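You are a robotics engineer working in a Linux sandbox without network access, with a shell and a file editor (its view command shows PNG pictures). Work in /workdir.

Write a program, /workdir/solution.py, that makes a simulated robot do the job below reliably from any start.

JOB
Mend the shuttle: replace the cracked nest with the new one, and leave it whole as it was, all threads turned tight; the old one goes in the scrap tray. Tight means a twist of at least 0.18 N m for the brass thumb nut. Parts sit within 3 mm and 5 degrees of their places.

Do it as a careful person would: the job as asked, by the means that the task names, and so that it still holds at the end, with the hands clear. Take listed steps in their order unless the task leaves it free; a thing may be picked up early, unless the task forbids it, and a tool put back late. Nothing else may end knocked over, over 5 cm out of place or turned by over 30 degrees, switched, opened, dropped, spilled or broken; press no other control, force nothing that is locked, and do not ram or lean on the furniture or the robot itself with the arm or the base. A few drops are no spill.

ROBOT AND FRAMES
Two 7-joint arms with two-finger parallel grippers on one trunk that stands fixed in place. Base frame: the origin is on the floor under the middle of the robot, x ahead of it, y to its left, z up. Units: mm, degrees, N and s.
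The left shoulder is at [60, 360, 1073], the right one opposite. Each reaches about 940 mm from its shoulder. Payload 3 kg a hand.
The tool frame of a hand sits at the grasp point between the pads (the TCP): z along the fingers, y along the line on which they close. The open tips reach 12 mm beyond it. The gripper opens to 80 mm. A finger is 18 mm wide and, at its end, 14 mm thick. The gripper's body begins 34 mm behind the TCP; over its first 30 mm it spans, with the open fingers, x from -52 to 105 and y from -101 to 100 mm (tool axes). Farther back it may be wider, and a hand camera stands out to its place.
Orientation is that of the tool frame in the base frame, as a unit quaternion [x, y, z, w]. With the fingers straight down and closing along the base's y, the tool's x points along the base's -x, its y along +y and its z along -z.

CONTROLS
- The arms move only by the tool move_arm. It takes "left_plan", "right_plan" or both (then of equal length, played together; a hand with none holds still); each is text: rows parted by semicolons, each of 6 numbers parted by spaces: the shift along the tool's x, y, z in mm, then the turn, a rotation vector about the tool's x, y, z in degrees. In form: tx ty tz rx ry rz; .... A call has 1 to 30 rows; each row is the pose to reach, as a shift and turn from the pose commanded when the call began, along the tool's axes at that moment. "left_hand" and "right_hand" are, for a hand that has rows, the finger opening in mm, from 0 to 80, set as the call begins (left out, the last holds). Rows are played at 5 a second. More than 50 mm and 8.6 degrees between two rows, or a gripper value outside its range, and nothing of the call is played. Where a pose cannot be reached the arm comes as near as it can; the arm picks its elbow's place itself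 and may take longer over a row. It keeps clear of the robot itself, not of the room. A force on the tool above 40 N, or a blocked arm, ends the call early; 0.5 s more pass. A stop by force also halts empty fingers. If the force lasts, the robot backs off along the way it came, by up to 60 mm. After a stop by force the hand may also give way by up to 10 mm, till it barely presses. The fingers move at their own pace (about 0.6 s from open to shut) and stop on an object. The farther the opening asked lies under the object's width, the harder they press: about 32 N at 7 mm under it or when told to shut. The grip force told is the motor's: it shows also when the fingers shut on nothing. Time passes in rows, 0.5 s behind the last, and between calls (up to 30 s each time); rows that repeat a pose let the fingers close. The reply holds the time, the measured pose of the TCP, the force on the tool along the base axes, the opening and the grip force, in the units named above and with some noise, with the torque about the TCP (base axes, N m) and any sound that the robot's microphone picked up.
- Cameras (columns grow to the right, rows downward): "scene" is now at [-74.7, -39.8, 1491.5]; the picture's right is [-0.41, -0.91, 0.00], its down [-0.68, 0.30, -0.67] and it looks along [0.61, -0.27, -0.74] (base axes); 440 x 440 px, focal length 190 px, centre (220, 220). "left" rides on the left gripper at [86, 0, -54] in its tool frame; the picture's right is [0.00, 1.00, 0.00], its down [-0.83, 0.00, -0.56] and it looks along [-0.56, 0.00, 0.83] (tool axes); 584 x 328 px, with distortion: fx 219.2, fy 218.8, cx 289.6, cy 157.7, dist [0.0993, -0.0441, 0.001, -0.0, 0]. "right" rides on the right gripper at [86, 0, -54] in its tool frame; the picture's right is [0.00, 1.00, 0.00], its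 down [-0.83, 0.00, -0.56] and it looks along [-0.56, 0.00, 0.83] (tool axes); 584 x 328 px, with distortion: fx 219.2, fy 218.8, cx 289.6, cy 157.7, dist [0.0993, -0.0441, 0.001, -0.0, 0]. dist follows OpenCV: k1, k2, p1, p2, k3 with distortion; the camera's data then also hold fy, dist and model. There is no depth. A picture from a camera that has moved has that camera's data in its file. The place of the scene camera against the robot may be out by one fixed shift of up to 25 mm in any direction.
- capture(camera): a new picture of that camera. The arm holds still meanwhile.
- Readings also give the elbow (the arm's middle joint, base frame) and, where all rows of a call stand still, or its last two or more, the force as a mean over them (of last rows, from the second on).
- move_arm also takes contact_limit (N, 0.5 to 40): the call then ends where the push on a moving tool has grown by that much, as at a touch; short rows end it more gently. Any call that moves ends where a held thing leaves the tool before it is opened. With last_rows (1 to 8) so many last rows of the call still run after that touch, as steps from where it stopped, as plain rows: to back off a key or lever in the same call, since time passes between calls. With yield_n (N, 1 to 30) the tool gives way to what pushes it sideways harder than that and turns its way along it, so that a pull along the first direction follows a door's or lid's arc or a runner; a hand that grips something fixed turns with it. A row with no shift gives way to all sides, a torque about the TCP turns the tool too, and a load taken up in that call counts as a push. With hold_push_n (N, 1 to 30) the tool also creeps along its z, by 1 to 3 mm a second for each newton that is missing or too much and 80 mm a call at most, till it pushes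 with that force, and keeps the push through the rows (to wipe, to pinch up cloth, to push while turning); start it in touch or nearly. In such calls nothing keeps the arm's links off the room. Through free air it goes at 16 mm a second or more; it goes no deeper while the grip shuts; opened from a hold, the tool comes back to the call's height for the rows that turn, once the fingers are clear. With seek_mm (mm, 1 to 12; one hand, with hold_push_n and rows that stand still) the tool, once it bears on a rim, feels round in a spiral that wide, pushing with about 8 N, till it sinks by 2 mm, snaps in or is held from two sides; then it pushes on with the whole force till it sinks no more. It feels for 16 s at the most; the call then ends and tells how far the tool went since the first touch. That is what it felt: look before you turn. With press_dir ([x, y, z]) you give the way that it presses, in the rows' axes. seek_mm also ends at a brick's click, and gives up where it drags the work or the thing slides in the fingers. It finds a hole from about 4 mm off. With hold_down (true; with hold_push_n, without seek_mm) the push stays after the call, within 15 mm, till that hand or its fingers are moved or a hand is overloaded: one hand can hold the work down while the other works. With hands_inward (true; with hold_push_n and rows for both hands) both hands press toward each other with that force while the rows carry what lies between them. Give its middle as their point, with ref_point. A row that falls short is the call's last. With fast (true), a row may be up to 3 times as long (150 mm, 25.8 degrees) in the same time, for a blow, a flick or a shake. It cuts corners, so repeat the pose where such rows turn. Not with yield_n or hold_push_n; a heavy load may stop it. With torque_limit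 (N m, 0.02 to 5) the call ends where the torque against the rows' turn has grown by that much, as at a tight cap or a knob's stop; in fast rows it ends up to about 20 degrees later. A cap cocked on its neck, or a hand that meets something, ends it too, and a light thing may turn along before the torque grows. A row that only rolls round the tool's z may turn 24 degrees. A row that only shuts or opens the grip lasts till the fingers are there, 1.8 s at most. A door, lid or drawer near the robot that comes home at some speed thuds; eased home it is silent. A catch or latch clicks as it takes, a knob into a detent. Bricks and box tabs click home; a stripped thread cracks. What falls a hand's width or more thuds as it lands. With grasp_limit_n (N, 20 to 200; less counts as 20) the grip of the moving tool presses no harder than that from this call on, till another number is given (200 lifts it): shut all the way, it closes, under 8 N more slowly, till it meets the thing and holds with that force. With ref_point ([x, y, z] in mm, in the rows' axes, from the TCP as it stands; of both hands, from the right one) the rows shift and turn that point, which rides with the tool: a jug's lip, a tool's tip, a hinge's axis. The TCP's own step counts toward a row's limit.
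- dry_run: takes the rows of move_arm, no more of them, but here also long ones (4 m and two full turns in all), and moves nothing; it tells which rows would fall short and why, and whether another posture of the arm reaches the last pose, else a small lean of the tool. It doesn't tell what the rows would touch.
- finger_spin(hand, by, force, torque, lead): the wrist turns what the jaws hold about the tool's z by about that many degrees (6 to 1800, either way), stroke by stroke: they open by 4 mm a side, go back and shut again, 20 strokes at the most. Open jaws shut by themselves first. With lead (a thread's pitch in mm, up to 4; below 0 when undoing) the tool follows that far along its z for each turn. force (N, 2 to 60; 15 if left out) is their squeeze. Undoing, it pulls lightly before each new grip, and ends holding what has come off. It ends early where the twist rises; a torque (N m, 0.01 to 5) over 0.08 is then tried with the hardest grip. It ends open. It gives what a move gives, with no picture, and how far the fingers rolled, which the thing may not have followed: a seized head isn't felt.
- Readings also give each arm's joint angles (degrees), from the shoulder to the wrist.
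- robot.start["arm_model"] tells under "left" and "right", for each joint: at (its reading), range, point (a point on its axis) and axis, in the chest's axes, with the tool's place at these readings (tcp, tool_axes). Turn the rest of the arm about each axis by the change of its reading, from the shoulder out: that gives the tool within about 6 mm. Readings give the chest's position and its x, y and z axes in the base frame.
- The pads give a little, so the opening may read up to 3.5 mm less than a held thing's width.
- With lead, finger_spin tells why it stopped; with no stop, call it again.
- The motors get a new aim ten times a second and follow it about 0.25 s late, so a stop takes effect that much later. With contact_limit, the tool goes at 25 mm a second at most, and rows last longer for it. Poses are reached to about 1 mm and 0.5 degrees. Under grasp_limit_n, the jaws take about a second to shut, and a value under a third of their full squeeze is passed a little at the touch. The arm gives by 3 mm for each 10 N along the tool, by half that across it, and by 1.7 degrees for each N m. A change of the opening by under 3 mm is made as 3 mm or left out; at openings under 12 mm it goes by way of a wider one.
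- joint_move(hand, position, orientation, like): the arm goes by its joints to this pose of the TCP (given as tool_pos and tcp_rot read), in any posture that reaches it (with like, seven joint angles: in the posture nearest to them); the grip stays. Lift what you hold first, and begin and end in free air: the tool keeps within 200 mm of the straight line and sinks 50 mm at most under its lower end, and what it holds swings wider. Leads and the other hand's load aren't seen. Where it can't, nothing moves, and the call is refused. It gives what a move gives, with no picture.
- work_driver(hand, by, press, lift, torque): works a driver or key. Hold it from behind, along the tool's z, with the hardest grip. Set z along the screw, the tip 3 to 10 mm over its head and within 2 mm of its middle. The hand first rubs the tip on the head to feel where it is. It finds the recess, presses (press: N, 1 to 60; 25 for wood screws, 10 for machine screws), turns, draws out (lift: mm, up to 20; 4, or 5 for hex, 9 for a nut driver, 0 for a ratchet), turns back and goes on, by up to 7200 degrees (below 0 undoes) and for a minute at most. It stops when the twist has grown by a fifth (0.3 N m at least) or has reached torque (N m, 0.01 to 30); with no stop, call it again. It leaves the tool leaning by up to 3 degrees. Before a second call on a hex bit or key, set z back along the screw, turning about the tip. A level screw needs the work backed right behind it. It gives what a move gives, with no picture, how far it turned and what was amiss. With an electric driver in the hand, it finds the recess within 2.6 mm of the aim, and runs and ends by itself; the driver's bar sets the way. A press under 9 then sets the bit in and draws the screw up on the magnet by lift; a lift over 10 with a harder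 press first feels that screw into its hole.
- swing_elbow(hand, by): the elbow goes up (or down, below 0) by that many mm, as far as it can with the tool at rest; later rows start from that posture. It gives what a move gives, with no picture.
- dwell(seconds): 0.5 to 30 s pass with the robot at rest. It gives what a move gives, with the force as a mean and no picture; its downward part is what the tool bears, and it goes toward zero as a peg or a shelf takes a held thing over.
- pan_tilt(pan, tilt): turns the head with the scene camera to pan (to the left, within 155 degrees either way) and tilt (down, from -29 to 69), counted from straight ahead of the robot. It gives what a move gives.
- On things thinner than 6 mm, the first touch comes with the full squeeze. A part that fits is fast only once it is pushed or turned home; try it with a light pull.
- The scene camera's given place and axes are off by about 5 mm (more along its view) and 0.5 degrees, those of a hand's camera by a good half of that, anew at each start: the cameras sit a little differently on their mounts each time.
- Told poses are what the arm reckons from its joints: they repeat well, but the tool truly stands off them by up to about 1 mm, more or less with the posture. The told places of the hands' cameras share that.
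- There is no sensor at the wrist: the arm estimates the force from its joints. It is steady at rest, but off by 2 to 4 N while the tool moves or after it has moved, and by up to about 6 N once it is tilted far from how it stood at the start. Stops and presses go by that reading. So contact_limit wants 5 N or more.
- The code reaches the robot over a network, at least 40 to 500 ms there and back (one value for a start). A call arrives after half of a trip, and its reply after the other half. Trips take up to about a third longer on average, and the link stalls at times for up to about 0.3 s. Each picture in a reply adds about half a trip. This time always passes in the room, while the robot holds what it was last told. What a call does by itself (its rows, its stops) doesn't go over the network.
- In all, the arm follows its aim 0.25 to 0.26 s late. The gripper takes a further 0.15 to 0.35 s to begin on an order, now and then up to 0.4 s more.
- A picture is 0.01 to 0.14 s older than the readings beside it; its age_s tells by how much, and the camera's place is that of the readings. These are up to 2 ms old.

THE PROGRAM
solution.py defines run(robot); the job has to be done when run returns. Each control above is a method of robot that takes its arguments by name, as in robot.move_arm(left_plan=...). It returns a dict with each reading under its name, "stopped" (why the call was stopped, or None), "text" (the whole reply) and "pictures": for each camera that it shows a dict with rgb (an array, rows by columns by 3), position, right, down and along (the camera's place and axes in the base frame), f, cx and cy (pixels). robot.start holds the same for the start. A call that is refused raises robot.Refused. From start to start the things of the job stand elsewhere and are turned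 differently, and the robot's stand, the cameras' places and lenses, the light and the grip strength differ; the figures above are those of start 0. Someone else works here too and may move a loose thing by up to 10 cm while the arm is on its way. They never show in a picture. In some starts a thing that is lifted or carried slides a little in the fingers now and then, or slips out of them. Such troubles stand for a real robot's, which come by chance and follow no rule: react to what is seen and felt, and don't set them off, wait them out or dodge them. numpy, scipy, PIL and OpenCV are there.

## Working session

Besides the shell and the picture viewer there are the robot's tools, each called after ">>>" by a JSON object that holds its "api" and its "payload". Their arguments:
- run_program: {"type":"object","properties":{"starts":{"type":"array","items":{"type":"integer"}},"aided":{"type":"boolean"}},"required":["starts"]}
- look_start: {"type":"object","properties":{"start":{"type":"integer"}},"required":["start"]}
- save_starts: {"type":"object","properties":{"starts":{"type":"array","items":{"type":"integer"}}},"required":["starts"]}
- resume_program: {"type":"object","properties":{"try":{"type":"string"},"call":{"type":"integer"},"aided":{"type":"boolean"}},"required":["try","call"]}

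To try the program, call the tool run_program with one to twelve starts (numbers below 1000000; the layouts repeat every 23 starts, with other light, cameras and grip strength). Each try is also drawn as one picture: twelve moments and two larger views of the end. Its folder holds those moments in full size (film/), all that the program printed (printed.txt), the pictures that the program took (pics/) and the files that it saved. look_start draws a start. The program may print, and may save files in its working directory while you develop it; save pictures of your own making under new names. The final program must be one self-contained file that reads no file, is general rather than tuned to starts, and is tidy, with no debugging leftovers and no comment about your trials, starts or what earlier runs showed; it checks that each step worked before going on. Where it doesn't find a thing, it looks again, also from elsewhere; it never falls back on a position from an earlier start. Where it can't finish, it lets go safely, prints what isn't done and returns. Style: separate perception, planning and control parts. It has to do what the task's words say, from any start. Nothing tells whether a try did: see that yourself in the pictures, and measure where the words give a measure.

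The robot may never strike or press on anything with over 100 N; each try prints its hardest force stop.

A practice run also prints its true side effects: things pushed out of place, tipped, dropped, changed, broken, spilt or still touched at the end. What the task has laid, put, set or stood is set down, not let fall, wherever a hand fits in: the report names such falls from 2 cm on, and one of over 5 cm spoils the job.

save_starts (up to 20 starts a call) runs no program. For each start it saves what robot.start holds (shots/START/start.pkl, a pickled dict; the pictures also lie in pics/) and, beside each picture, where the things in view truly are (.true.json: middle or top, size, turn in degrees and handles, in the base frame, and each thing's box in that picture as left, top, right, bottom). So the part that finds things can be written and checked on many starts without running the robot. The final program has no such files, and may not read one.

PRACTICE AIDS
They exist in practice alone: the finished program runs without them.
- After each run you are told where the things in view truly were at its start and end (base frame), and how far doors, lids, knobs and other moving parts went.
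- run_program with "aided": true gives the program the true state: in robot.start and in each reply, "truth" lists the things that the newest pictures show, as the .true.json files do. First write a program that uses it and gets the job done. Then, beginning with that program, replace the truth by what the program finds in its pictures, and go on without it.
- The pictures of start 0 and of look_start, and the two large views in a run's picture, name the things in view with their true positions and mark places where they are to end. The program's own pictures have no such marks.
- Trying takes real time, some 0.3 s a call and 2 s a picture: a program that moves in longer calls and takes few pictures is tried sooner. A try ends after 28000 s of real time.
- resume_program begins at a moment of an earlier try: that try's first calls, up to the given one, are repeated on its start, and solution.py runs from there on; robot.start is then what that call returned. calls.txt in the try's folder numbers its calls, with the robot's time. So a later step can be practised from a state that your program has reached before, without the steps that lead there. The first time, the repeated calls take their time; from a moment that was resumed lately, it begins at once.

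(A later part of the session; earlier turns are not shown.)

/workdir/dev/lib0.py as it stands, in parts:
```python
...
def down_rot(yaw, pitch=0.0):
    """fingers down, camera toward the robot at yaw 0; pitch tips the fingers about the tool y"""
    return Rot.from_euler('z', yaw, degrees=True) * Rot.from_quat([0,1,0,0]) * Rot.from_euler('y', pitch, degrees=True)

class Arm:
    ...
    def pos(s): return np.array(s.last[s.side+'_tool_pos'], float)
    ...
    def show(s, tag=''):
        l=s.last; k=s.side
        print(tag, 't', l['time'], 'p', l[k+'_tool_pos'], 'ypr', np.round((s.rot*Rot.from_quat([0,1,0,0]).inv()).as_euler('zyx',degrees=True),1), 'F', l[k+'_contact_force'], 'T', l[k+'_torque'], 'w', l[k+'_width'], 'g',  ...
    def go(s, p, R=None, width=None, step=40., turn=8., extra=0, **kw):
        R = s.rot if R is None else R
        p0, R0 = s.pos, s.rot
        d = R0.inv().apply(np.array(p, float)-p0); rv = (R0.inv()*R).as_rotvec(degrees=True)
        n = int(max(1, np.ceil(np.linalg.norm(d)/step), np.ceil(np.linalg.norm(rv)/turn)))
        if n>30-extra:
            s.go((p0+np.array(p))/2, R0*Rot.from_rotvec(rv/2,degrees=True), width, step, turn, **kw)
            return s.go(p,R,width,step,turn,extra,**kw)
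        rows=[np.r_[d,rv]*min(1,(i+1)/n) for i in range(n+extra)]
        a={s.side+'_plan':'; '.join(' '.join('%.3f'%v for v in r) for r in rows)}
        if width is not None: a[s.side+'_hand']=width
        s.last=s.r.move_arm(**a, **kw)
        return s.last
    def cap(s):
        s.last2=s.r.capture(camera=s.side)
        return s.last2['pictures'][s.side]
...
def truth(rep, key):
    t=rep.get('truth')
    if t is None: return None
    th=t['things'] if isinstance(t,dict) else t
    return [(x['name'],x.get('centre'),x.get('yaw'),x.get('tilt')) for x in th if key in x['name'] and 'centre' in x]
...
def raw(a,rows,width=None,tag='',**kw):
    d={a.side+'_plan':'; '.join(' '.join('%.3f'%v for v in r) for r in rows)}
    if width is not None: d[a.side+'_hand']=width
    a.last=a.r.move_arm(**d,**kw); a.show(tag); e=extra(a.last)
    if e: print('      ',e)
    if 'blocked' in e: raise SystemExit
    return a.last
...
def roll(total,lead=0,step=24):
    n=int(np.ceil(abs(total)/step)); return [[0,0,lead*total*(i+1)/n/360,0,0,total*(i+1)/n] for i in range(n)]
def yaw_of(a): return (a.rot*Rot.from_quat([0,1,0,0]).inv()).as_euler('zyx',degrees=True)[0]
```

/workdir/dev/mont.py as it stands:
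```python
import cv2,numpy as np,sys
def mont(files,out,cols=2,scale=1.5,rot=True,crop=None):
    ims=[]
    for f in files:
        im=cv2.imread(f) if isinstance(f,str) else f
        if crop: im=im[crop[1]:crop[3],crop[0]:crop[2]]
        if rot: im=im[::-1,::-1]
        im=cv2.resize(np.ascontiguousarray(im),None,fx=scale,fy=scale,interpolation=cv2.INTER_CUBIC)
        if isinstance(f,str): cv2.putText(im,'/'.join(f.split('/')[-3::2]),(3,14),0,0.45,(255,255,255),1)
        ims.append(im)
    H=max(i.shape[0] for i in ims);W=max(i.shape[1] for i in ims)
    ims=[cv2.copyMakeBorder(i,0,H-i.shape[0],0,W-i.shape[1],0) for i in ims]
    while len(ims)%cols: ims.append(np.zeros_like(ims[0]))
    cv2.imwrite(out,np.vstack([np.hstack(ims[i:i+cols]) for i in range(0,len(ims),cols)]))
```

```bash
cd /workdir; d=$(ls -d runs/* | tail -1); sed 's/brass thumb //g' $d/printed.txt | cut -c1-230 | head -90
```

```text
 t 4.3 p [699.3, -259.2, 900.4] ypr [ 0.   0.1 -0.1] F [-1.0, -0.4, 0.7] T [0.22, -0.17, 0.05] w 80.1 g 0.1 j [0.3, 29.0, 9.5, 104.6, -6.3, 47.1, 13.0] stop None
[ 22.62016232  29.47135762 -15.         104.609904     9.83984408
  47.31200176   2.76784778] 4.2980070326716966e-06
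jm t 5.8 p [699.3, -259.2, 900.3] ypr [ 0.1  0.1 -0.1] F [-1.0, 0.4, 0.0] T [0.11, -0.18, 0.13] w 80.1 g 0.0 j [23.3, 29.6, -15.8, 104.6, 10.4, 47.3, 2.3] stop None

above t 9.0 p [769.9, -283.4, 819.3] ypr [-100.1    0.3    0. ] F [-1.6, -0.7, 1.3] T [0.09, -0.15, 0.2] w 40.0 g 0.1 j [28.3, 52.0, -28.4, 84.0, 28.7, 51.6, 91.2] stop None
at t 11.5 p [769.9, -282.4, 771.4] ypr [-99.9   0.2   0. ] F [-2.1, 1.7, 0.4] T [-0.19, -0.26, 0.13] w 40.0 g 0.1 j [27.7, 57.4, -27.5, 82.0, 31.4, 48.5, 89.9] stop None
corr t 12.3 p [770.7, -283.4, 771.9] ypr [-1.003e+02 -1.000e-01 -1.000e-01] F [-0.1, 0.6, 0.0] T [0.1, -0.05, 0.12] w 40.0 g 0.1 j [27.9, 57.3, -27.6, 82.3, 31.5, 48.1, 90.2] stop None
corr t 13.1 p [769.3, -283.0, 770.5] ypr [-99.8  -0.1  -0.1] F [0.2, 0.9, -1.0] T [-0.1, 0.01, 0.01] w 40.0 g 0.1 j [27.9, 57.3, -27.5, 82.5, 31.4, 47.9, 89.7] stop None
grip t 14.3 p [770.0, -283.1, 770.7] ypr [-99.8  -0.1  -0.2] F [4.1, 0.5, -1.3] T [-0.01, 0.01, 0.04] w 26.8 g 31.8 j [27.8, 57.3, -27.5, 82.5, 31.4, 47.8, 89.7] stop None
loosen t 15.1 p [770.0, -283.1, 770.7] ypr [-96.8  -0.2  -0.1] F [1.4, 0.3, -2.0] T [0.07, -0.17, 0.12] w 26.8 g 32.2 j [27.5, 57.1, -27.0, 82.5, 30.8, 47.6, 87.0] stop None
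loosen t 15.9 p [770.0, -283.1, 770.7] ypr [-94.   -0.2  -0.1] F [-0.8, 1.3, -0.2] T [-0.22, -0.25, 0.04] w 26.8 g 31.8 j [27.1, 57.0, -26.5, 82.5, 30.3, 47.5, 84.4] stop None
loosen t 16.6 p [770.1, -283.1, 770.7] ypr [-90.9  -0.2  -0.1] F [0.8, -0.1, -0.4] T [0.17, -0.09, 0.03] w 26.8 g 31.6 j [26.7, 56.8, -25.9, 82.6, 29.7, 47.3, 81.6] stop None
loosen t 17.5 p [770.1, -283.1, 770.7] ypr [-87.7  -0.2  -0.1] F [0.1, -0.5, -0.8] T [0.12, 0.0, 0.11] w 26.8 g 31.8 j [26.3, 56.6, -25.4, 82.6, 29.1, 47.1, 78.8] stop None
loosen t 18.2 p [770.1, -283.1, 770.7] ypr [-84.9  -0.2  -0.1] F [-1.3, -0.3, -0.4] T [0.26, 0.11, 0.06] w 26.8 g 31.4 j [25.9, 56.5, -24.9, 82.7, 28.5, 46.9, 76.2] stop None
loosen t 19.0 p [770.1, -283.1, 770.7] ypr [-82.1  -0.2  -0.1] F [-1.2, -1.0, 0.7] T [0.19, -0.12, 0.09] w 26.8 g 31.3 j [25.5, 56.3, -24.4, 82.8, 28.0, 46.8, 73.6] stop None
turn t 21.4 p [769.9, -282.5, 771.5] ypr [120.1   0.   -0. ] F [-2.9, -0.2, 1.6] T [0.06, -0.18, -0.03] w 26.8 g 31.5 j [-3.8, 53.6, 12.4, 83.4, -14.2, 44.6, -106.2] stop None
back t 24.4 p [769.5, -283.0, 770.7] ypr [-100.6    0.    -0. ] F [0.1, -1.2, -0.8] T [0.19, -0.04, 0.12] w 37.7 g 0.1 j [27.4, 57.1, -27.0, 82.5, 30.9, 47.8, 90.6] stop None
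grip t 25.6 p [770.0, -282.6, 771.3] ypr [-99.7   0.2   0. ] F [0.8, 1.2, 0.8] T [0.1, -0.26, -0.03] w 26.8 g 31.7 j [27.3, 57.1, -26.8, 82.2, 30.6, 48.0, 90.1] stop None
turn t 28.1 p [770.3, -283.0, 772.1] ypr [ 1.203e+02 -1.000e-01 -2.000e-01] F [3.3, 0.3, 1.0] T [0.03, 0.0, 0.07] w 26.8 g 31.6 j [-4.1, 53.5, 12.7, 83.5, -14.8, 44.5, -106.0] stop None
back t 31.1 p [769.2, -283.0, 772.2] ypr [-1.002e+02 -2.000e-01  1.000e-01] F [-1.1, 0.2, 0.7] T [0.11, -0.2, 0.08] w 38.0 g 0.0 j [27.2, 56.7, -26.5, 82.9, 30.5, 47.5, 90.5] stop None
grip t 32.3 p [769.9, -283.0, 772.0] ypr [-1.001e+02 -2.000e-01  1.000e-01] F [2.5, -0.2, -0.2] T [0.0, -0.18, 0.08] w 27.0 g 32.0 j [27.1, 56.8, -26.4, 82.7, 30.4, 47.5, 90.4] stop None
turn t 34.8 p [770.1, -282.7, 772.9] ypr [ 1.202e+02 -2.000e-01 -1.000e-01] F [-0.1, 0.1, 0.8] T [-0.01, -0.05, 0.03] w 27.0 g 32.1 j [-3.4, 53.3, 11.9, 83.6, -13.9, 44.4, -106.4] stop None
back t 37.8 p [770.0, -282.6, 772.8] ypr [-1.004e+02 -1.000e-01  1.000e-01] F [-1.2, 1.1, -0.8] T [-0.08, -0.23, 0.02] w 38.0 g 0.1 j [27.6, 57.0, -27.2, 82.6, 31.1, 47.9, 90.5] stop None
grip t 39.0 p [770.2, -282.6, 772.7] ypr [-99.7  -0.1   0.1] F [-0.1, 1.0, -1.9] T [0.0, -0.26, 0.08] w 27.0 g 31.8 j [27.5, 57.0, -27.1, 82.5, 30.9, 47.9, 89.9] stop None
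turn t 41.6 p [770.2, -282.9, 773.5] ypr [ 1.203e+02 -1.000e-01 -1.000e-01] F [2.0, 0.3, 0.0] T [-0.05, -0.18, -0.06] w 27.0 g 32.0 j [-4.1, 53.4, 12.7, 83.5, -14.7, 44.8, -106.1] stop None
back t 44.7 p [769.6, -283.3, 773.5] ypr [-1.004e+02  1.000e-01  2.000e-01] F [-0.9, 0.6, 0.1] T [0.01, -0.27, 0.08] w 38.0 g 0.1 j [28.0, 57.1, -27.9, 82.5, 32.0, 48.5, 89.8] stop None
grip t 45.9 p [770.0, -283.6, 773.5] ypr [-99.7  -0.    0.2] F [1.0, 0.2, -0.7] T [-0.02, -0.15, 0.01] w 26.8 g 31.8 j [27.9, 57.1, -27.8, 82.4, 31.8, 48.4, 89.2] stop None
turn t 48.5 p [769.8, -282.4, 774.3] ypr [120.2  -0.3  -0. ] F [0.6, 2.7, -1.0] T [0.0, -0.12, 0.02] w 26.8 g 32.0 j [-3.3, 53.0, 11.8, 83.9, -13.6, 44.3, -106.5] stop None
back t 51.6 p [769.7, -282.2, 774.6] ypr [-100.1    0.    -0. ] F [-0.3, 0.8, -0.9] T [-0.03, 0.02, 0.18] w 37.7 g 0.0 j [27.7, 56.8, -27.2, 82.6, 30.9, 48.1, 90.3] stop None
grip t 52.8 p [770.0, -283.0, 774.5] ypr [-100.    -0.     0.2] F [-1.1, 0.0, -0.5] T [0.07, -0.2, 0.06] w 26.5 g 32.2 j [27.5, 56.7, -27.1, 82.6, 30.9, 48.1, 90.0] stop None
turn t 55.4 p [770.0, -282.7, 775.4] ypr [ 1.203e+02 -1.000e-01 -1.000e-01] F [0.0, 1.4, 0.8] T [0.07, -0.05, 0.15] w 26.5 g 31.9 j [-2.8, 52.9, 11.2, 83.7, -12.8, 44.6, -107.1] stop None
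back t 58.6 p [769.4, -283.0, 775.2] ypr [-1.004e+02 -2.000e-01  1.000e-01] F [-2.4, 0.4, 1.0] T [-0.01, -0.39, 0.06] w 37.7 g 0.0 j [28.2, 56.7, -27.9, 82.9, 31.8, 48.0, 90.0] stop None
grip t 59.8 p [769.9, -283.4, 774.9] ypr [-99.7  -0.5   0.1] F [0.2, 1.0, 1.1] T [-0.08, -0.28, 0.0] w 26.8 g 32.0 j [28.0, 56.7, -27.7, 82.9, 31.7, 47.8, 89.3] stop None
turn t 62.3 p [769.8, -282.3, 775.8] ypr [120.3   0.2  -0. ] F [0.7, 2.6, -0.6] T [0.0, -0.08, 0.02] w 26.8 g 32.2 j [-3.4, 53.0, 12.0, 83.6, -13.5, 44.9, -106.7] stop None
back t 65.5 p [769.8, -283.7, 775.9] ypr [-1.005e+02 -3.000e-01  1.000e-01] F [-1.9, -0.2, 0.5] T [0.09, -0.23, 0.09] w 37.7 g 0.0 j [27.5, 56.4, -27.1, 83.0, 30.9, 47.8, 90.5] stop None
grip t 66.7 p [769.8, -283.5, 775.9] ypr [-99.8  -0.3   0.2] F [0.3, -0.3, 0.1] T [0.26, -0.15, 0.17] w 26.8 g 32.5 j [27.4, 56.4, -27.0, 82.9, 30.7, 47.8, 89.8] stop None
turn t 69.4 p [769.9, -282.3, 776.8] ypr [1.203e+02 1.000e-01 2.000e-01] F [3.9, 2.5, 1.0] T [-0.03, 0.09, 0.05] w 26.8 g 31.9 j [-3.1, 52.8, 11.5, 83.7, -12.8, 44.8, -107.2] stop None
pull t 70.6 p [770.0, -282.2, 776.8] ypr [1.204e+02 1.000e-01 2.000e-01] F [1.4, 0.2, 0.9] T [0.13, -0.01, 0.1] w 26.8 g 31.8 j [-3.1, 52.8, 11.6, 83.7, -12.9, 44.9, -107.3] stop stopped in row 3 (right hand): the force on the too
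       stopped in row 3 (right hand): the force on the tool changed by as much as was asked; the commanded pose now lies on the row's line, as far along as the tool got
[('nut', [770.0, -207.0, 765.0], -90.0, 0), ('nut', [770.0, -283.0, 771.0], -129.0, 0)]
back t 73.7 p [770.0, -283.2, 777.4] ypr [-1.003e+02 -2.000e-01  1.000e-01] F [-0.7, 0.8, -0.8] T [0.08, -0.18, -0.06] w 37.7 g 0.0 j [28.1, 56.6, -27.8, 82.8, 31.5, 48.2, 90.1] stop None
corr t 74.4 p [769.9, -282.8, 776.0] ypr [-99.8  -0.2   0.1] F [-1.5, 0.0, -0.8] T [0.13, -0.11, 0.05] w 37.7 g 0.0 j [28.0, 56.7, -27.7, 82.8, 31.4, 48.1, 89.6] stop None
grip t 75.4 p [770.1, -283.0, 775.8] ypr [-99.8   0.2   0.3] F [-0.9, -0.5, -0.4] T [0.26, -0.19, 0.07] w 26.5 g 31.5 j [27.7, 56.9, -27.6, 82.2, 31.4, 48.9, 89.6] stop None
turn t 78.0 p [769.9, -282.3, 777.3] ypr [ 1.205e+02 -1.000e-01  1.000e-01] F [-1.2, 1.3, -1.5] T [-0.12, -0.1, -0.01] w 26.5 g 32.1 j [-3.4, 52.8, 11.8, 83.8, -13.2, 44.8, -107.2] stop None
pull t 79.7 p [769.3, -282.8, 789.6] ypr [ 1.203e+02 -1.000e-01  1.000e-01] F [-1.5, 1.2, -0.9] T [0.04, -0.2, 0.16] w 26.5 g 32.5 j [-3.6, 51.3, 12.0, 84.5, -13.0, 45.5, -107.1] stop None
[('nut', [770.0, -207.0, 765.0], -90.0, 0), ('nut', [769.0, -283.0, 784.0], 90.0, 0)]
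over t 84.8 p [659.6, -279.5, 742.5] ypr [30.   0.1 -0.1] F [-1.1, 0.8, -1.2] T [0.06, -0.14, 0.12] w 26.5 g 31.7 j [12.8, 41.6, -4.8, 111.7, 6.7, 27.1, -26.8] stop None
down t 86.9 p [659.6, -279.7, 733.9] ypr [30.   0.3 -0.2] F [-0.4, 1.0, -0.6] T [-0.05, -0.14, 0.2] w 26.5 g 32.1 j [12.6, 42.8, -4.6, 111.2, 6.8, 26.5, -26.8] stop stopped in row 7 (right hand): the force on the tool changed by a
[('nut', [659.0, -280.0, 729.0], 0.0, 0)]
open t 88.2 p [659.6, -279.7, 733.9] ypr [30.   0.3 -0.2] F [-0.2, 1.0, -0.7] T [-0.02, -0.15, 0.2] w 43.7 g 0.2 j [12.7, 42.8, -4.6, 111.2, 6.8, 26.5, -26.8] stop None
[('nut', [659.0, -280.0, 729.0], 0.0, 0)]
above t 94.1 p [769.9, -207.2, 820.0] ypr [-100.    -0.     0.2] F [-0.6, -0.2, -1.1] T [0.08, -0.06, 0.03] w 39.5 g 0.1 j [32.0, 53.2, -26.3, 80.5, 26.8, 52.3, 98.3] stop None
at t 96.6 p [769.7, -206.9, 770.4] ypr [-100.    -0.     0.2] F [-0.8, 0.8, -0.3] T [0.06, -0.2, 0.08] w 39.5 g 0.0 j [31.7, 58.9, -25.9, 78.4, 29.7, 49.4, 97.1] stop None
corr t 97.4 p [770.8, -207.2, 771.7] ypr [-100.    -0.2    0.1] F [0.2, 0.3, 0.2] T [0.23, -0.1, 0.05] w 39.5 g 0.0 j [31.6, 58.9, -25.9, 78.2, 29.6, 49.5, 97.2] stop None
corr t 98.2 p [769.7, -206.5, 770.4] ypr [-99.9   0.1  -0.4] F [0.2, 0.4, -0.8] T [0.27, 0.11, 0.12] w 39.5 g 0.0 j [31.9, 59.1, -26.1, 78.1, 29.3, 49.8, 97.6] stop None
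grip t 99.4 p [770.1, -206.7, 771.1] ypr [-99.9   0.1  -0.4] F [1.5, 1.5, -0.5] T [-0.07, 0.12, 0.05] w 26.8 g 32.0 j [31.9, 59.1, -26.2, 78.0, 29.3, 49.8, 97.6] stop None
loosen t 100.1 p [770.1, -206.7, 771.1] ypr [-97.    0.1  -0.4] F [-2.2, 0.2, 2.3] T [0.07, -0.16, 0.0] w 26.8 g 31.8 j [31.5, 58.9, -25.7, 78.1, 28.7, 49.6, 95.0] stop None
loosen t 100.9 p [770.1, -206.7, 771.1] ypr [-93.9   0.1  -0.4] F [-0.7, 2.7, 0.8] T [-0.21, -0.15, 0.1] w 26.8 g 32.2 j [31.2, 58.8, -25.2, 78.2, 28.1, 49.4, 92.1] stop None
loosen t 101.7 p [770.1, -206.6, 771.1] ypr [-90.7   0.   -0.3] F [-0.5, 2.3, 0.0] T [-0.17, -0.22, 0.04] w 26.8 g 32.8 j [30.8, 58.6, -24.6, 78.2, 27.5, 49.2, 89.3] stop None
loosen t 102.5 p [770.1, -206.6, 771.1] ypr [-88.1  -0.   -0.3] F [-2.1, 1.1, 0.1] T [0.03, -0.31, 0.11] w 26.8 g 31.4 j [30.5, 58.4, -24.1, 78.3, 26.9, 49.1, 86.8] stop None
loosen t 103.2 p [770.1, -206.6, 771.1] ypr [-84.7  -0.1  -0.4] F [0.0, 1.2, 0.1] T [-0.12, -0.27, 0.04] w 26.8 g 32.5 j [30.1, 58.3, -23.6, 78.4, 26.3, 48.9, 83.8] stop None
loosen t 104.0 p [770.0, -206.6, 771.1] ypr [-82.   -0.1  -0.4] F [1.6, 1.0, -1.7] T [0.06, -0.13, 0.1] w 26.8 g 32.0 j [29.8, 58.1, -23.1, 78.4, 25.8, 48.7, 81.3] stop None
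turn t 106.4 p [770.2, -206.7, 771.8] ypr [ 1.202e+02 -1.000e-01 -3.000e-01] F [0.9, -1.5, -1.2] T [0.09, 0.04, 0.03] w 26.8 g 32.2 j [2.4, 55.8, 12.7, 79.1, -14.9, 46.7, -100.2] stop None
back t 109.3 p [769.3, -207.5, 771.0] ypr [-100.5    0.4   -0.4] F [-0.4, 0.4, -0.2] T [0.06, -0.07, 0.05] w 37.7 g 0.0 j [31.9, 59.2, -26.4, 77.8, 29.5, 50.3, 98.2] stop None
grip t 110.5 p [770.3, -206.2, 771.6] ypr [-100.    -0.    -0.6] F [0.4, 1.5, -0.5] T [-0.04, -0.21, 0.09] w 26.8 g 32.0 j [32.1, 59.1, -26.4, 78.1, 29.2, 49.7, 97.8] stop None
turn t 113.1 p [770.4, -207.5, 772.5] ypr [120.4  -0.2  -0.4] F [1.1, -1.7, 1.5] T [0.06, -0.24, 0.02] w 26.8 g 32.1 j [2.5, 55.6, 12.5, 79.3, -14.8, 46.6, -100.5] stop None
back t 117.0 p [769.8, -206.5, 772.3] ypr [-100.1    0.    -0.3] F [0.4, 0.3, 0.5] T [0.14, -0.07, 0.09] w 38.0 g 0.1 j [32.0, 58.9, -26.3, 78.2, 29.4, 49.8, 97.7] stop None
grip t 118.0 p [770.0, -206.4, 772.3] ypr [-100.1    0.    -0.3] F [1.6, 0.4, 1.2] T [0.06, -0.01, 0.04] w 27.0 g 32.1 j [32.0, 58.9, -26.2, 78.1, 29.4, 49.8, 97.7] stop None
turn t 120.6 p [770.5, -207.0, 772.9] ypr [ 1.207e+02 -1.000e-01 -3.000e-01] F [4.1, -1.1, 1.6] T [0.09, -0.02, 0.02] w 27.0 g 32.0 j [2.4, 55.6, 12.7, 79.2, -14.8, 46.8, -100.8] stop None
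back t 123.8 p [769.5, -206.6, 773.7] ypr [-100.3    0.    -0.2] F [-0.9, -0.6, -0.2] T [0.08, -0.11, 0.14] w 38.0 g 0.2 j [32.2, 58.8, -26.6, 78.4, 29.8, 49.8, 97.6] stop None
grip t 125.0 p [769.9, -206.8, 773.5] ypr [-99.7  -0.1  -0.1] F [2.8, 0.0, -0.9] T [0.01, 0.0, 0.08] w 27.0 g 32.3 j [32.1, 58.8, -26.4, 78.4, 29.7, 49.7, 97.1] stop None
turn t 127.6 p [770.2, -206.7, 774.0] ypr [ 1.202e+02 -1.000e-01 -3.000e-01] F [-0.7, -1.4, -1.0] T [0.22, -0.14, 0.04] w 27.0 g 32.6 j [2.8, 55.4, 12.2, 79.3, -14.2, 46.8, -100.6] stop None
back t 130.8 p [770.2, -206.4, 773.6] ypr [-100.6    0.2    0. ] F [-0.4, -0.9, 0.0] T [0.25, -0.1, 0.07] w 38.0 g 0.0 j [31.1, 58.4, -25.0, 78.3, 28.3, 49.6, 98.6] stop None
grip t 131.9 p [770.2, -206.4, 773.6] ypr [-99.8   0.2   0. ] F [1.1, 0.6, 0.0] T [0.09, 0.08, 0.08] w 26.8 g 32.0 j [30.9, 58.4, -24.9, 78.3, 28.1, 49.6, 97.9] stop None
turn t 134.5 p [770.4, -207.1, 774.4] ypr [ 1.204e+02 -1.000e-01 -3.000e-01] F [0.5, 1.4, -1.1] T [-0.14, -0.47, 0.16] w 26.8 g 32.2 j [1.5, 55.6, 13.9, 79.2, -16.1, 47.0, -99.9] stop None
back t 137.5 p [769.3, -206.3, 775.1] ypr [-100.5    0.4   -0.3] F [-0.4, 1.4, -0.6] T [-0.08, -0.15, 0.07] w 37.7 g 0.1 j [31.3, 58.3, -25.3, 78.3, 28.1, 50.0, 98.9] stop None
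grip t 138.7 p [770.1, -206.5, 775.3] ypr [-99.8   0.4  -0.3] F [-1.1, 2.1, 0.4] T [0.02, -0.1, 0.09] w 26.5 g 32.5 j [31.1, 58.4, -25.2, 78.0, 27.8, 50.2, 98.2] stop None
turn t 141.2 p [770.2, -207.0, 776.2] ypr [ 1.203e+02 -1.000e-01 -2.000e-01] F [1.0, -1.6, 0.3] T [0.05, -0.38, -0.07] w 26.5 g 32.4 j [2.5, 55.2, 12.6, 79.5, -14.5, 46.8, -100.6] stop None
back t 144.4 p [769.6, -206.7, 775.5] ypr [-1.006e+02  2.000e-01 -1.000e-01] F [-1.0, 1.8, 1.4] T [-0.11, -0.14, -0.01] w 37.7 g 0.2 j [32.1, 58.6, -26.4, 78.3, 29.5, 50.2, 98.0] stop None
grip t 145.6 p [770.0, -206.2, 775.8] ypr [-99.8   0.1  -0.1] F [2.4, 0.9, 0.1] T [-0.07, -0.07, 0.1] w 26.5 g 32.4 j [31.9, 58.6, -26.3, 78.2, 29.4, 50.2, 97.4] stop None
turn t 148.1 p [770.4, -207.1, 776.6] ypr [ 1.205e+02 -1.000e-01 -3.000e-01] F [2.2, -1.6, 0.1] T [0.13, -0.19, 0.1] w 26.5 g 32.6 j [2.2, 55.2, 12.9, 79.4, -15.1, 47.1, -100.5] stop None
back t 151.1 p [770.4, -206.9, 776.3] ypr [-100.4    0.    -0.2] F [-1.1, -0.4, -0.1] T [0.14, -0.22, 0.15] w 37.4 g 0.1 j [31.8, 58.4, -26.1, 78.3, 29.1, 50.0, 98.1] stop None
grip t 152.1 p [770.2, -206.6, 776.3] ypr [-99.8   0.   -0.2] F [-0.8, -1.0, 0.2] T [0.21, 0.02, 0.16] w 26.8 g 32.2 j [31.7, 58.4, -26.0, 78.4, 28.9, 50.0, 97.6] stop None
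turn t 154.8 p [770.1, -206.9, 777.1] ypr [120.3   0.   -0.3] F [-1.3, -0.2, -1.4] T [0.12, -0.24, 0.18] w 26.8 g 32.2 j [2.1, 55.3, 13.1, 79.3, -15.0, 47.2, -100.2] stop None
pull t 156.0 p [770.1, -206.9, 777.1] ypr [120.1   0.   -0.3] F [-0.5, 0.6, -1.3] T [0.11, -0.1, 0.15] w 26.8 g 31.9 j [2.1, 55.2, 13.0, 79.3, -15.0, 47.2, -100.2] stop stopped in row 3 (right hand): the force on the tool changed 
       stopped in row 3 (right hand): the force on the tool changed by as much as was asked; the commanded pose now lies on the row's line, as far along as the tool got
[('nut', [770.0, -207.0, 771.0], -128.0, 0), ('nut', [659.0, -280.0, 729.0], 0.0, 0)]
back t 159.1 p [770.4, -206.1, 777.4] ypr [-100.2    0.    -0.3] F [0.4, 1.5, 0.3] T [-0.03, 0.02, 0.07] w 37.7 g 0.0 j [31.7, 58.2, -25.9, 78.4, 28.6, 50.0, 98.2] stop None
corr t 159.8 p [769.4, -207.8, 777.3] ypr [-99.7   0.   -0.3] F [-0.1, 1.5, 0.4] T [0.09, -0.05, 0.13] w 37.7 g 0.1 j [31.6, 58.0, -25.8, 78.8, 28.5, 49.8, 97.6] stop None
```

```bash
cd /workdir; python3 -c "
import sys,glob; sys.path.insert(0,'dev')
from mont import mont
f=sorted(glob.glob('runs/007_start0/pics/*right.png')); print(f)
mont([f[i] for i in (-14,-13,-11,-10,-8,-7,-6,-5,-4,-3,-2,-1)],'tmp/b.png',scale=1.1,cols=3)
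"; cat dev/lib0.py > solution.py; cat >> solution.py <<'E'
def doup(a,xy,park):
    a.go([*park,800],down_rot(30),width=44); a.cap()
    a.go([*park,734.5],down_rot(30),contact_limit=8); a.show('at')
    raw(a,[Z],0,'grip'); a.cap()
    a.go([*park,790]); a.go([*xy,790],down_rot(120)); a.cap(); a.go([*xy,783],down_rot(120)); a.show('over'); a.cap(); print(truth(a.last2,'nut'))
    a.go([*xy,770],contact_limit=6,step=2); a.show('down'); a.cap(); print(truth(a.last2,'nut'))
    raw(a,roll(220,1.25),tag='turn',hold_push_n=5); a.cap(); print(truth(a.last2,'nut'))
    z=a.pos[2]
    raw(a,[[0,0,-1*(i+1),0,0,0] for i in range(5)],tag='pull',contact_limit=6)
    if not a.last['stopped']: return False
    for k in range(12):
        raw(a,[Z]+roll(-(120-yaw_of(a))),38,'back')
        raw(a,[Z],0,'grip')
        raw(a,roll(220,1.25,24),tag='turn',torque_limit=0.3)
        if k>=5 or k==0: a.cap(); print(truth(a.last2,'nut'))
        if a.last['stopped']: break
    r=robot_.dwell(seconds=1); print(r['right_torque'])
    for j in range(8):
        raw(a,[[0,0,0,0,0,3]]*3,tag='tight'); a.cap(); print(truth(a.last2,'nut'))
    raw(a,[Z],40,'open')
    a.go([*xy,820]); a.go([*xy,820],down_rot(30))
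    return True
def run(robot):
    global robot_; robot_=robot
    a=Arm(robot,'right')
    a.go([770,-245,781],down_rot(90),step=2,contact_limit=6); a.show('near'); a.cap(); print(truth(a.last2,'new'))
    a.go([770,-245,740],down_rot(90),step=3,contact_limit=8); a.show('ins'); a.cap(); print(truth(a.last2,'new'))
    if a.pos[2]>752:
        raw(a,[Z]*3,tag='seek',hold_push_n=8,seek_mm=4); a.cap(); print(truth(a.last2,'new'))
    if a.pos[2]>752: return
    raw(a,[Z],56,'open'); a.go([770,-245,830]); a.cap(); a.go([770,-245,830],down_rot(30))
    doup(a,[770,-283],[659.3,-280])
E
```

```text
['runs/007_start0/pics/000_right.png', 'runs/007_start0/pics/049_right.png', 'runs/007_start0/pics/056_right.png', 'runs/007_start0/pics/058_right.png', 'runs/007_start0/pics/061_right.png', 'runs/007_start0/pics/063_right.png', 'runs/007_start0/pics/065_right.png', 'runs/007_start0/pics/067_right.png', 'runs/007_start0/pics/070_right.png', 'runs/007_start0/pics/115_right.png', 'runs/007_start0/pics/122_right.png', 'runs/007_start0/pics/124_right.png', 'runs/007_start0/pics/126_right.png', 'runs/007_start0/pics/128_right.png', 'runs/007_start0/pics/130_right.png', 'runs/007_start0/pics/132_right.png', 'runs/007_start0/pics/135_right.png', 'runs/007_start0/pics/138_right.png', 'runs/007_start0/pics/141_right.png', 'runs/007_start0/pics/143_right.png', 'runs/007_start0/pics/145_right.png', 'runs/007_start0/pics/147_right.png', 'runs/007_start0/pics/149_right.png', 'runs/007_start0/pics/151_right.png', 'runs/007_start0/pics/155_right.png', 'runs/007_start0/pics/157_right.png', 'runs/007_start0/pics/159_right.png', 'runs/007_start0/pics/161_right.png', 'runs/007_start0/pics/164_right.png', 'runs/007_start0/pics/166_right.png', 'runs/007_start0/pics/168_right.png', 'runs/007_start0/pics/170_right.png']
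```

View /workdir/tmp/b.png

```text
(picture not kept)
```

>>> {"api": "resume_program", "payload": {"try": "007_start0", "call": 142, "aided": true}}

```text
start 0: the program ran to its end; ended at 239 s after 23 calls; force stops 0; side effects: none; picture: runs/008_start0/film.png
truly, at the start (base frame, mm): new nest middle [642.0, -404.0, 732.0], turned 47.0 degrees; brass thumb nut middle [770.0, -207.0, 765.0], turned -90.0 degrees; brass thumb nut middle [770.0, -283.0, 765.0], turned -90.0 degrees; cracked nest middle [770.0, -245.0, 744.0], turned -90.0 degrees; scrap tray top [716.0, 1.0, 724.0], turned -91.0 degrees; white plug middle [605.0, 142.0, 726.0], turned 180.0 degrees; white plug middle [651.0, 142.0, 726.0], turned -180.0 degrees; scrap tray middle [716.0, 1.0, 740.0], turned -91.0 degrees; white test lead middle [628.0, 259.0, 722.0]; power lever middle [772.0, 257.0, 811.0], turned to -22.0 degrees (shut -22.0, open 22.0); green test lead middle [791.0, 106.0, 722.0]
truly, at the end (base frame, mm): new nest middle [770.0, -245.0, 744.0], turned 90.0 degrees; brass thumb nut middle [660.0, -200.0, 729.0], turned -1.0 degrees; brass thumb nut middle [660.0, -279.0, 729.0], turned -11.0 degrees; cracked nest middle [716.0, 0.0, 736.0], turned -180.0 degrees; scrap tray top [716.0, 1.0, 724.0], turned -91.0 degrees; leaflet middle [1034.0, -202.0, 853.0], turned -72.0 degrees; scrap tray middle [716.0, 1.0, 740.0], turned -91.0 degrees; white test lead middle [628.0, 259.0, 722.0]; white plug middle [605.0, 142.0, 726.0], turned 180.0 degrees; green test lead middle [791.0, 106.0, 722.0]; green plug middle [908.0, 83.0, 726.0], turned -90.0 degrees; white plug middle [651.0, 142.0, 726.0], turned -180.0 degrees; green plug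 middle [908.0, 129.0, 726.0], turned -90.0 degrees
truly, parts that move: power lever turns from -22 (shut) to 22 (open) degrees: -22 at the start, -22 to -22 on the way, -22 at the end
near t 213.5 p [769.8, -244.8, 781.0] ypr [89.8  0.2  0. ] F [0.5, 0.2, -1.8] T [0.11, 0.0, 0.06] w 39.8 g 32.4 j [2.5, 52.9, 8.4, 82.2, -9.3, 45.7, -75.7] stop None
[('new nest', [770.0, -244.0, 777.0], 90.0, 0)]
ins t 216.7 p [770.3, -245.9, 748.2] ypr [89.8 -0.2 -0.1] F [-0.7, -0.2, 0.4] T [0.21, -0.23, 0.1] w 39.8 g 32.0 j [2.8, 56.7, 7.9, 80.7, -9.9, 43.1, -75.4] stop stopped in row 13 (right hand): the force on the tool changed by as much as was asked; the commanded pose now lies on the row's line, as far along as the tool got
[('new nest', [770.0, -245.0, 744.0], 90.0, 0)]
open t 218.0 p [770.3, -245.9, 748.2] ypr [89.8 -0.2 -0.1] F [-1.0, -0.4, 0.9] T [0.17, -0.23, 0.1] w 55.9 g 0.0 j [2.8, 56.7, 7.9, 80.7, -9.9, 43.1, -75.4] stop None
at t 226.1 p [659.2, -279.9, 734.5] ypr [29.9  0.5 -0. ] F [-2.4, 0.4, -0.6] T [-0.17, -0.38, 0.09] w 43.7 g 0.0 j [8.5, 42.5, -0.9, 111.2, 1.4, 26.7, -23.2] stop None
grip t 227.3 p [659.2, -279.9, 734.6] ypr [29.9  0.5 -0. ] F [-3.1, 0.4, -1.1] T [-0.01, -0.41, 0.14] w 26.5 g 32.4 j [8.5, 42.5, -0.9, 111.2, 1.4, 26.7, -23.2] stop None
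over t 231.9 p [769.8, -282.9, 782.9] ypr [ 1.201e+02 -1.000e-01 -1.000e-01] F [-1.1, 0.5, 0.9] T [-0.02, -0.16, -0.02] w 0.0 g 24.5 j [-6.8, 52.8, 16.1, 83.9, -18.0, 45.7, -104.2] stop None
[('brass thumb nut', [660.0, -200.0, 729.0], -1.0, 0), ('brass thumb nut', [660.0, -279.0, 729.0], -11.0, 0)]
down t 233.9 p [770.0, -283.0, 775.7] ypr [119.9   0.   -0. ] F [-0.5, 1.2, 0.9] T [0.06, -0.11, 0.13] w 0.0 g 25.1 j [-6.6, 53.7, 15.9, 83.4, -18.1, 45.4, -104.0] stop stopped in row 7 (right hand): the force on the tool changed by as much as was asked; the commanded pose now lies on the row's line, as far along as the tool got
[('brass thumb nut', [660.0, -200.0, 729.0], -1.0, 0), ('brass thumb nut', [660.0, -279.0, 729.0], -11.0, 0)]
turn t 237.3 p [769.6, -283.0, 775.6] ypr [-1.006e+02  1.000e-01 -1.000e-01] F [-1.2, 2.7, 6.3] T [-0.02, 0.1, -0.01] w 0.0 g 24.6 j [24.5, 55.4, -23.0, 82.9, 26.0, 47.1, 93.0] stop None
[('brass thumb nut', [660.0, -200.0, 729.0], -1.0, 0), ('brass thumb nut', [660.0, -279.0, 729.0], -11.0, 0)]
pull t 239.0 p [769.8, -283.0, 778.7] ypr [-99.8   0.1  -0.1] F [-0.5, 2.4, -0.6] T [-0.14, -0.15, 0.07] w 0.0 g 25.2 j [24.5, 55.0, -23.0, 83.1, 25.7, 47.3, 92.6] stop None
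```

```bash
cd /workdir; d=$(ls -d runs/* | tail -1); sed 's/brass thumb //g; s/ j \[[^]]*\]//' $d/printed.txt | cut -c1-230 | head -90
```

```text
near t 213.5 p [769.8, -244.8, 781.0] ypr [89.8  0.2  0. ] F [0.5, 0.2, -1.8] T [0.11, 0.0, 0.06] w 39.8 g 32.4 stop None
[('new nest', [770.0, -244.0, 777.0], 90.0, 0)]
ins t 216.7 p [770.3, -245.9, 748.2] ypr [89.8 -0.2 -0.1] F [-0.7, -0.2, 0.4] T [0.21, -0.23, 0.1] w 39.8 g 32.0 stop stopped in row 13 (right hand): the force on the tool changed by as much as was asked; the commanded pose now li
[('new nest', [770.0, -245.0, 744.0], 90.0, 0)]
open t 218.0 p [770.3, -245.9, 748.2] ypr [89.8 -0.2 -0.1] F [-1.0, -0.4, 0.9] T [0.17, -0.23, 0.1] w 55.9 g 0.0 stop None
at t 226.1 p [659.2, -279.9, 734.5] ypr [29.9  0.5 -0. ] F [-2.4, 0.4, -0.6] T [-0.17, -0.38, 0.09] w 43.7 g 0.0 stop None
grip t 227.3 p [659.2, -279.9, 734.6] ypr [29.9  0.5 -0. ] F [-3.1, 0.4, -1.1] T [-0.01, -0.41, 0.14] w 26.5 g 32.4 stop None
over t 231.9 p [769.8, -282.9, 782.9] ypr [ 1.201e+02 -1.000e-01 -1.000e-01] F [-1.1, 0.5, 0.9] T [-0.02, -0.16, -0.02] w 0.0 g 24.5 stop None
[('nut', [660.0, -200.0, 729.0], -1.0, 0), ('nut', [660.0, -279.0, 729.0], -11.0, 0)]
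down t 233.9 p [770.0, -283.0, 775.7] ypr [119.9   0.   -0. ] F [-0.5, 1.2, 0.9] T [0.06, -0.11, 0.13] w 0.0 g 25.1 stop stopped in row 7 (right hand): the force on the tool changed by as much as was asked; the commanded pose now 
[('nut', [660.0, -200.0, 729.0], -1.0, 0), ('nut', [660.0, -279.0, 729.0], -11.0, 0)]
turn t 237.3 p [769.6, -283.0, 775.6] ypr [-1.006e+02  1.000e-01 -1.000e-01] F [-1.2, 2.7, 6.3] T [-0.02, 0.1, -0.01] w 0.0 g 24.6 stop None
[('nut', [660.0, -200.0, 729.0], -1.0, 0), ('nut', [660.0, -279.0, 729.0], -11.0, 0)]
pull t 239.0 p [769.8, -283.0, 778.7] ypr [-99.8   0.1  -0.1] F [-0.5, 2.4, -0.6] T [-0.14, -0.15, 0.07] w 0.0 g 25.2 stop None
```

```bash
cd /workdir; cat runs/008_start0/calls.txt | tail -24 | tr '\n' ';'; python3 - <<'E'
import re
s=open('dev/lib0.py').read()
s=s.replace("""        s.last=s.r.move_arm(**a, **kw)
""","""        s.last=s.r.move_arm(**a, **kw)
        if extra_(s.last): print('      >',extra_(s.last)[:300], s.last[s.side+'_tool_pos'])
""")
s+="\nextra_=extra\n"
open('dev/lib0.py','w').write(s)
t=open('solution.py').read()
i=t.index('def doup'); j=t.index('def run(robot)')
body=t[i:j].replace("""    a.go([*park,800],down_rot(30),width=44); a.cap()
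    a.go([*park,734.5],down_rot(30),contact_limit=8); a.show('at')
    raw(a,[Z],0,'grip'); a.cap()
    a.go([*park,790]); ""","""    for t in range(3):
        a.go([*park,800],down_rot(30),width=44); a.cap()
        park=min((x[1][:2] for x in truth(a.last2,'nut')),key=lambda c:np.linalg.norm(np.array(c)-park))
        a.go([*park,734.5],down_rot(30),contact_limit=8); a.show('at')
        raw(a,[Z],0,'grip'); a.cap()
        a.go([*park,790]); a.show('lift'); a.cap(); print(truth(a.last2,'nut'))
        if a.last['right_width']>20 and not a.last['stopped']: break
    """)
open('solution.py','w').write(s+body+'''
def run(robot):
    global robot_; robot_=robot
    a=Arm(robot,'right')
    doup(a,[770,-283],[659.3,-280])
''')
E
```

```text
142 212.3 s capture;143 213.5 s move_arm;144 213.5 s capture;145 216.7 s move_arm;146 216.8 s capture;147 218.0 s move_arm;148 219.1 s move_arm;149 219.2 s capture;150 221.4 s move_arm;151 222.8 s move_arm;152 222.8 s capture;153 226.1 s move_arm;154 227.3 s move_arm;155 227.3 s capture;156 228.3 s move_arm;157 228.9 s move_arm;158 229.0 s capture;159 231.9 s move_arm;160 231.9 s capture;161 233.9 s move_arm;162 234.0 s capture;163 237.3 s move_arm;164 237.4 s capture;165 239.0 s move_arm;
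```

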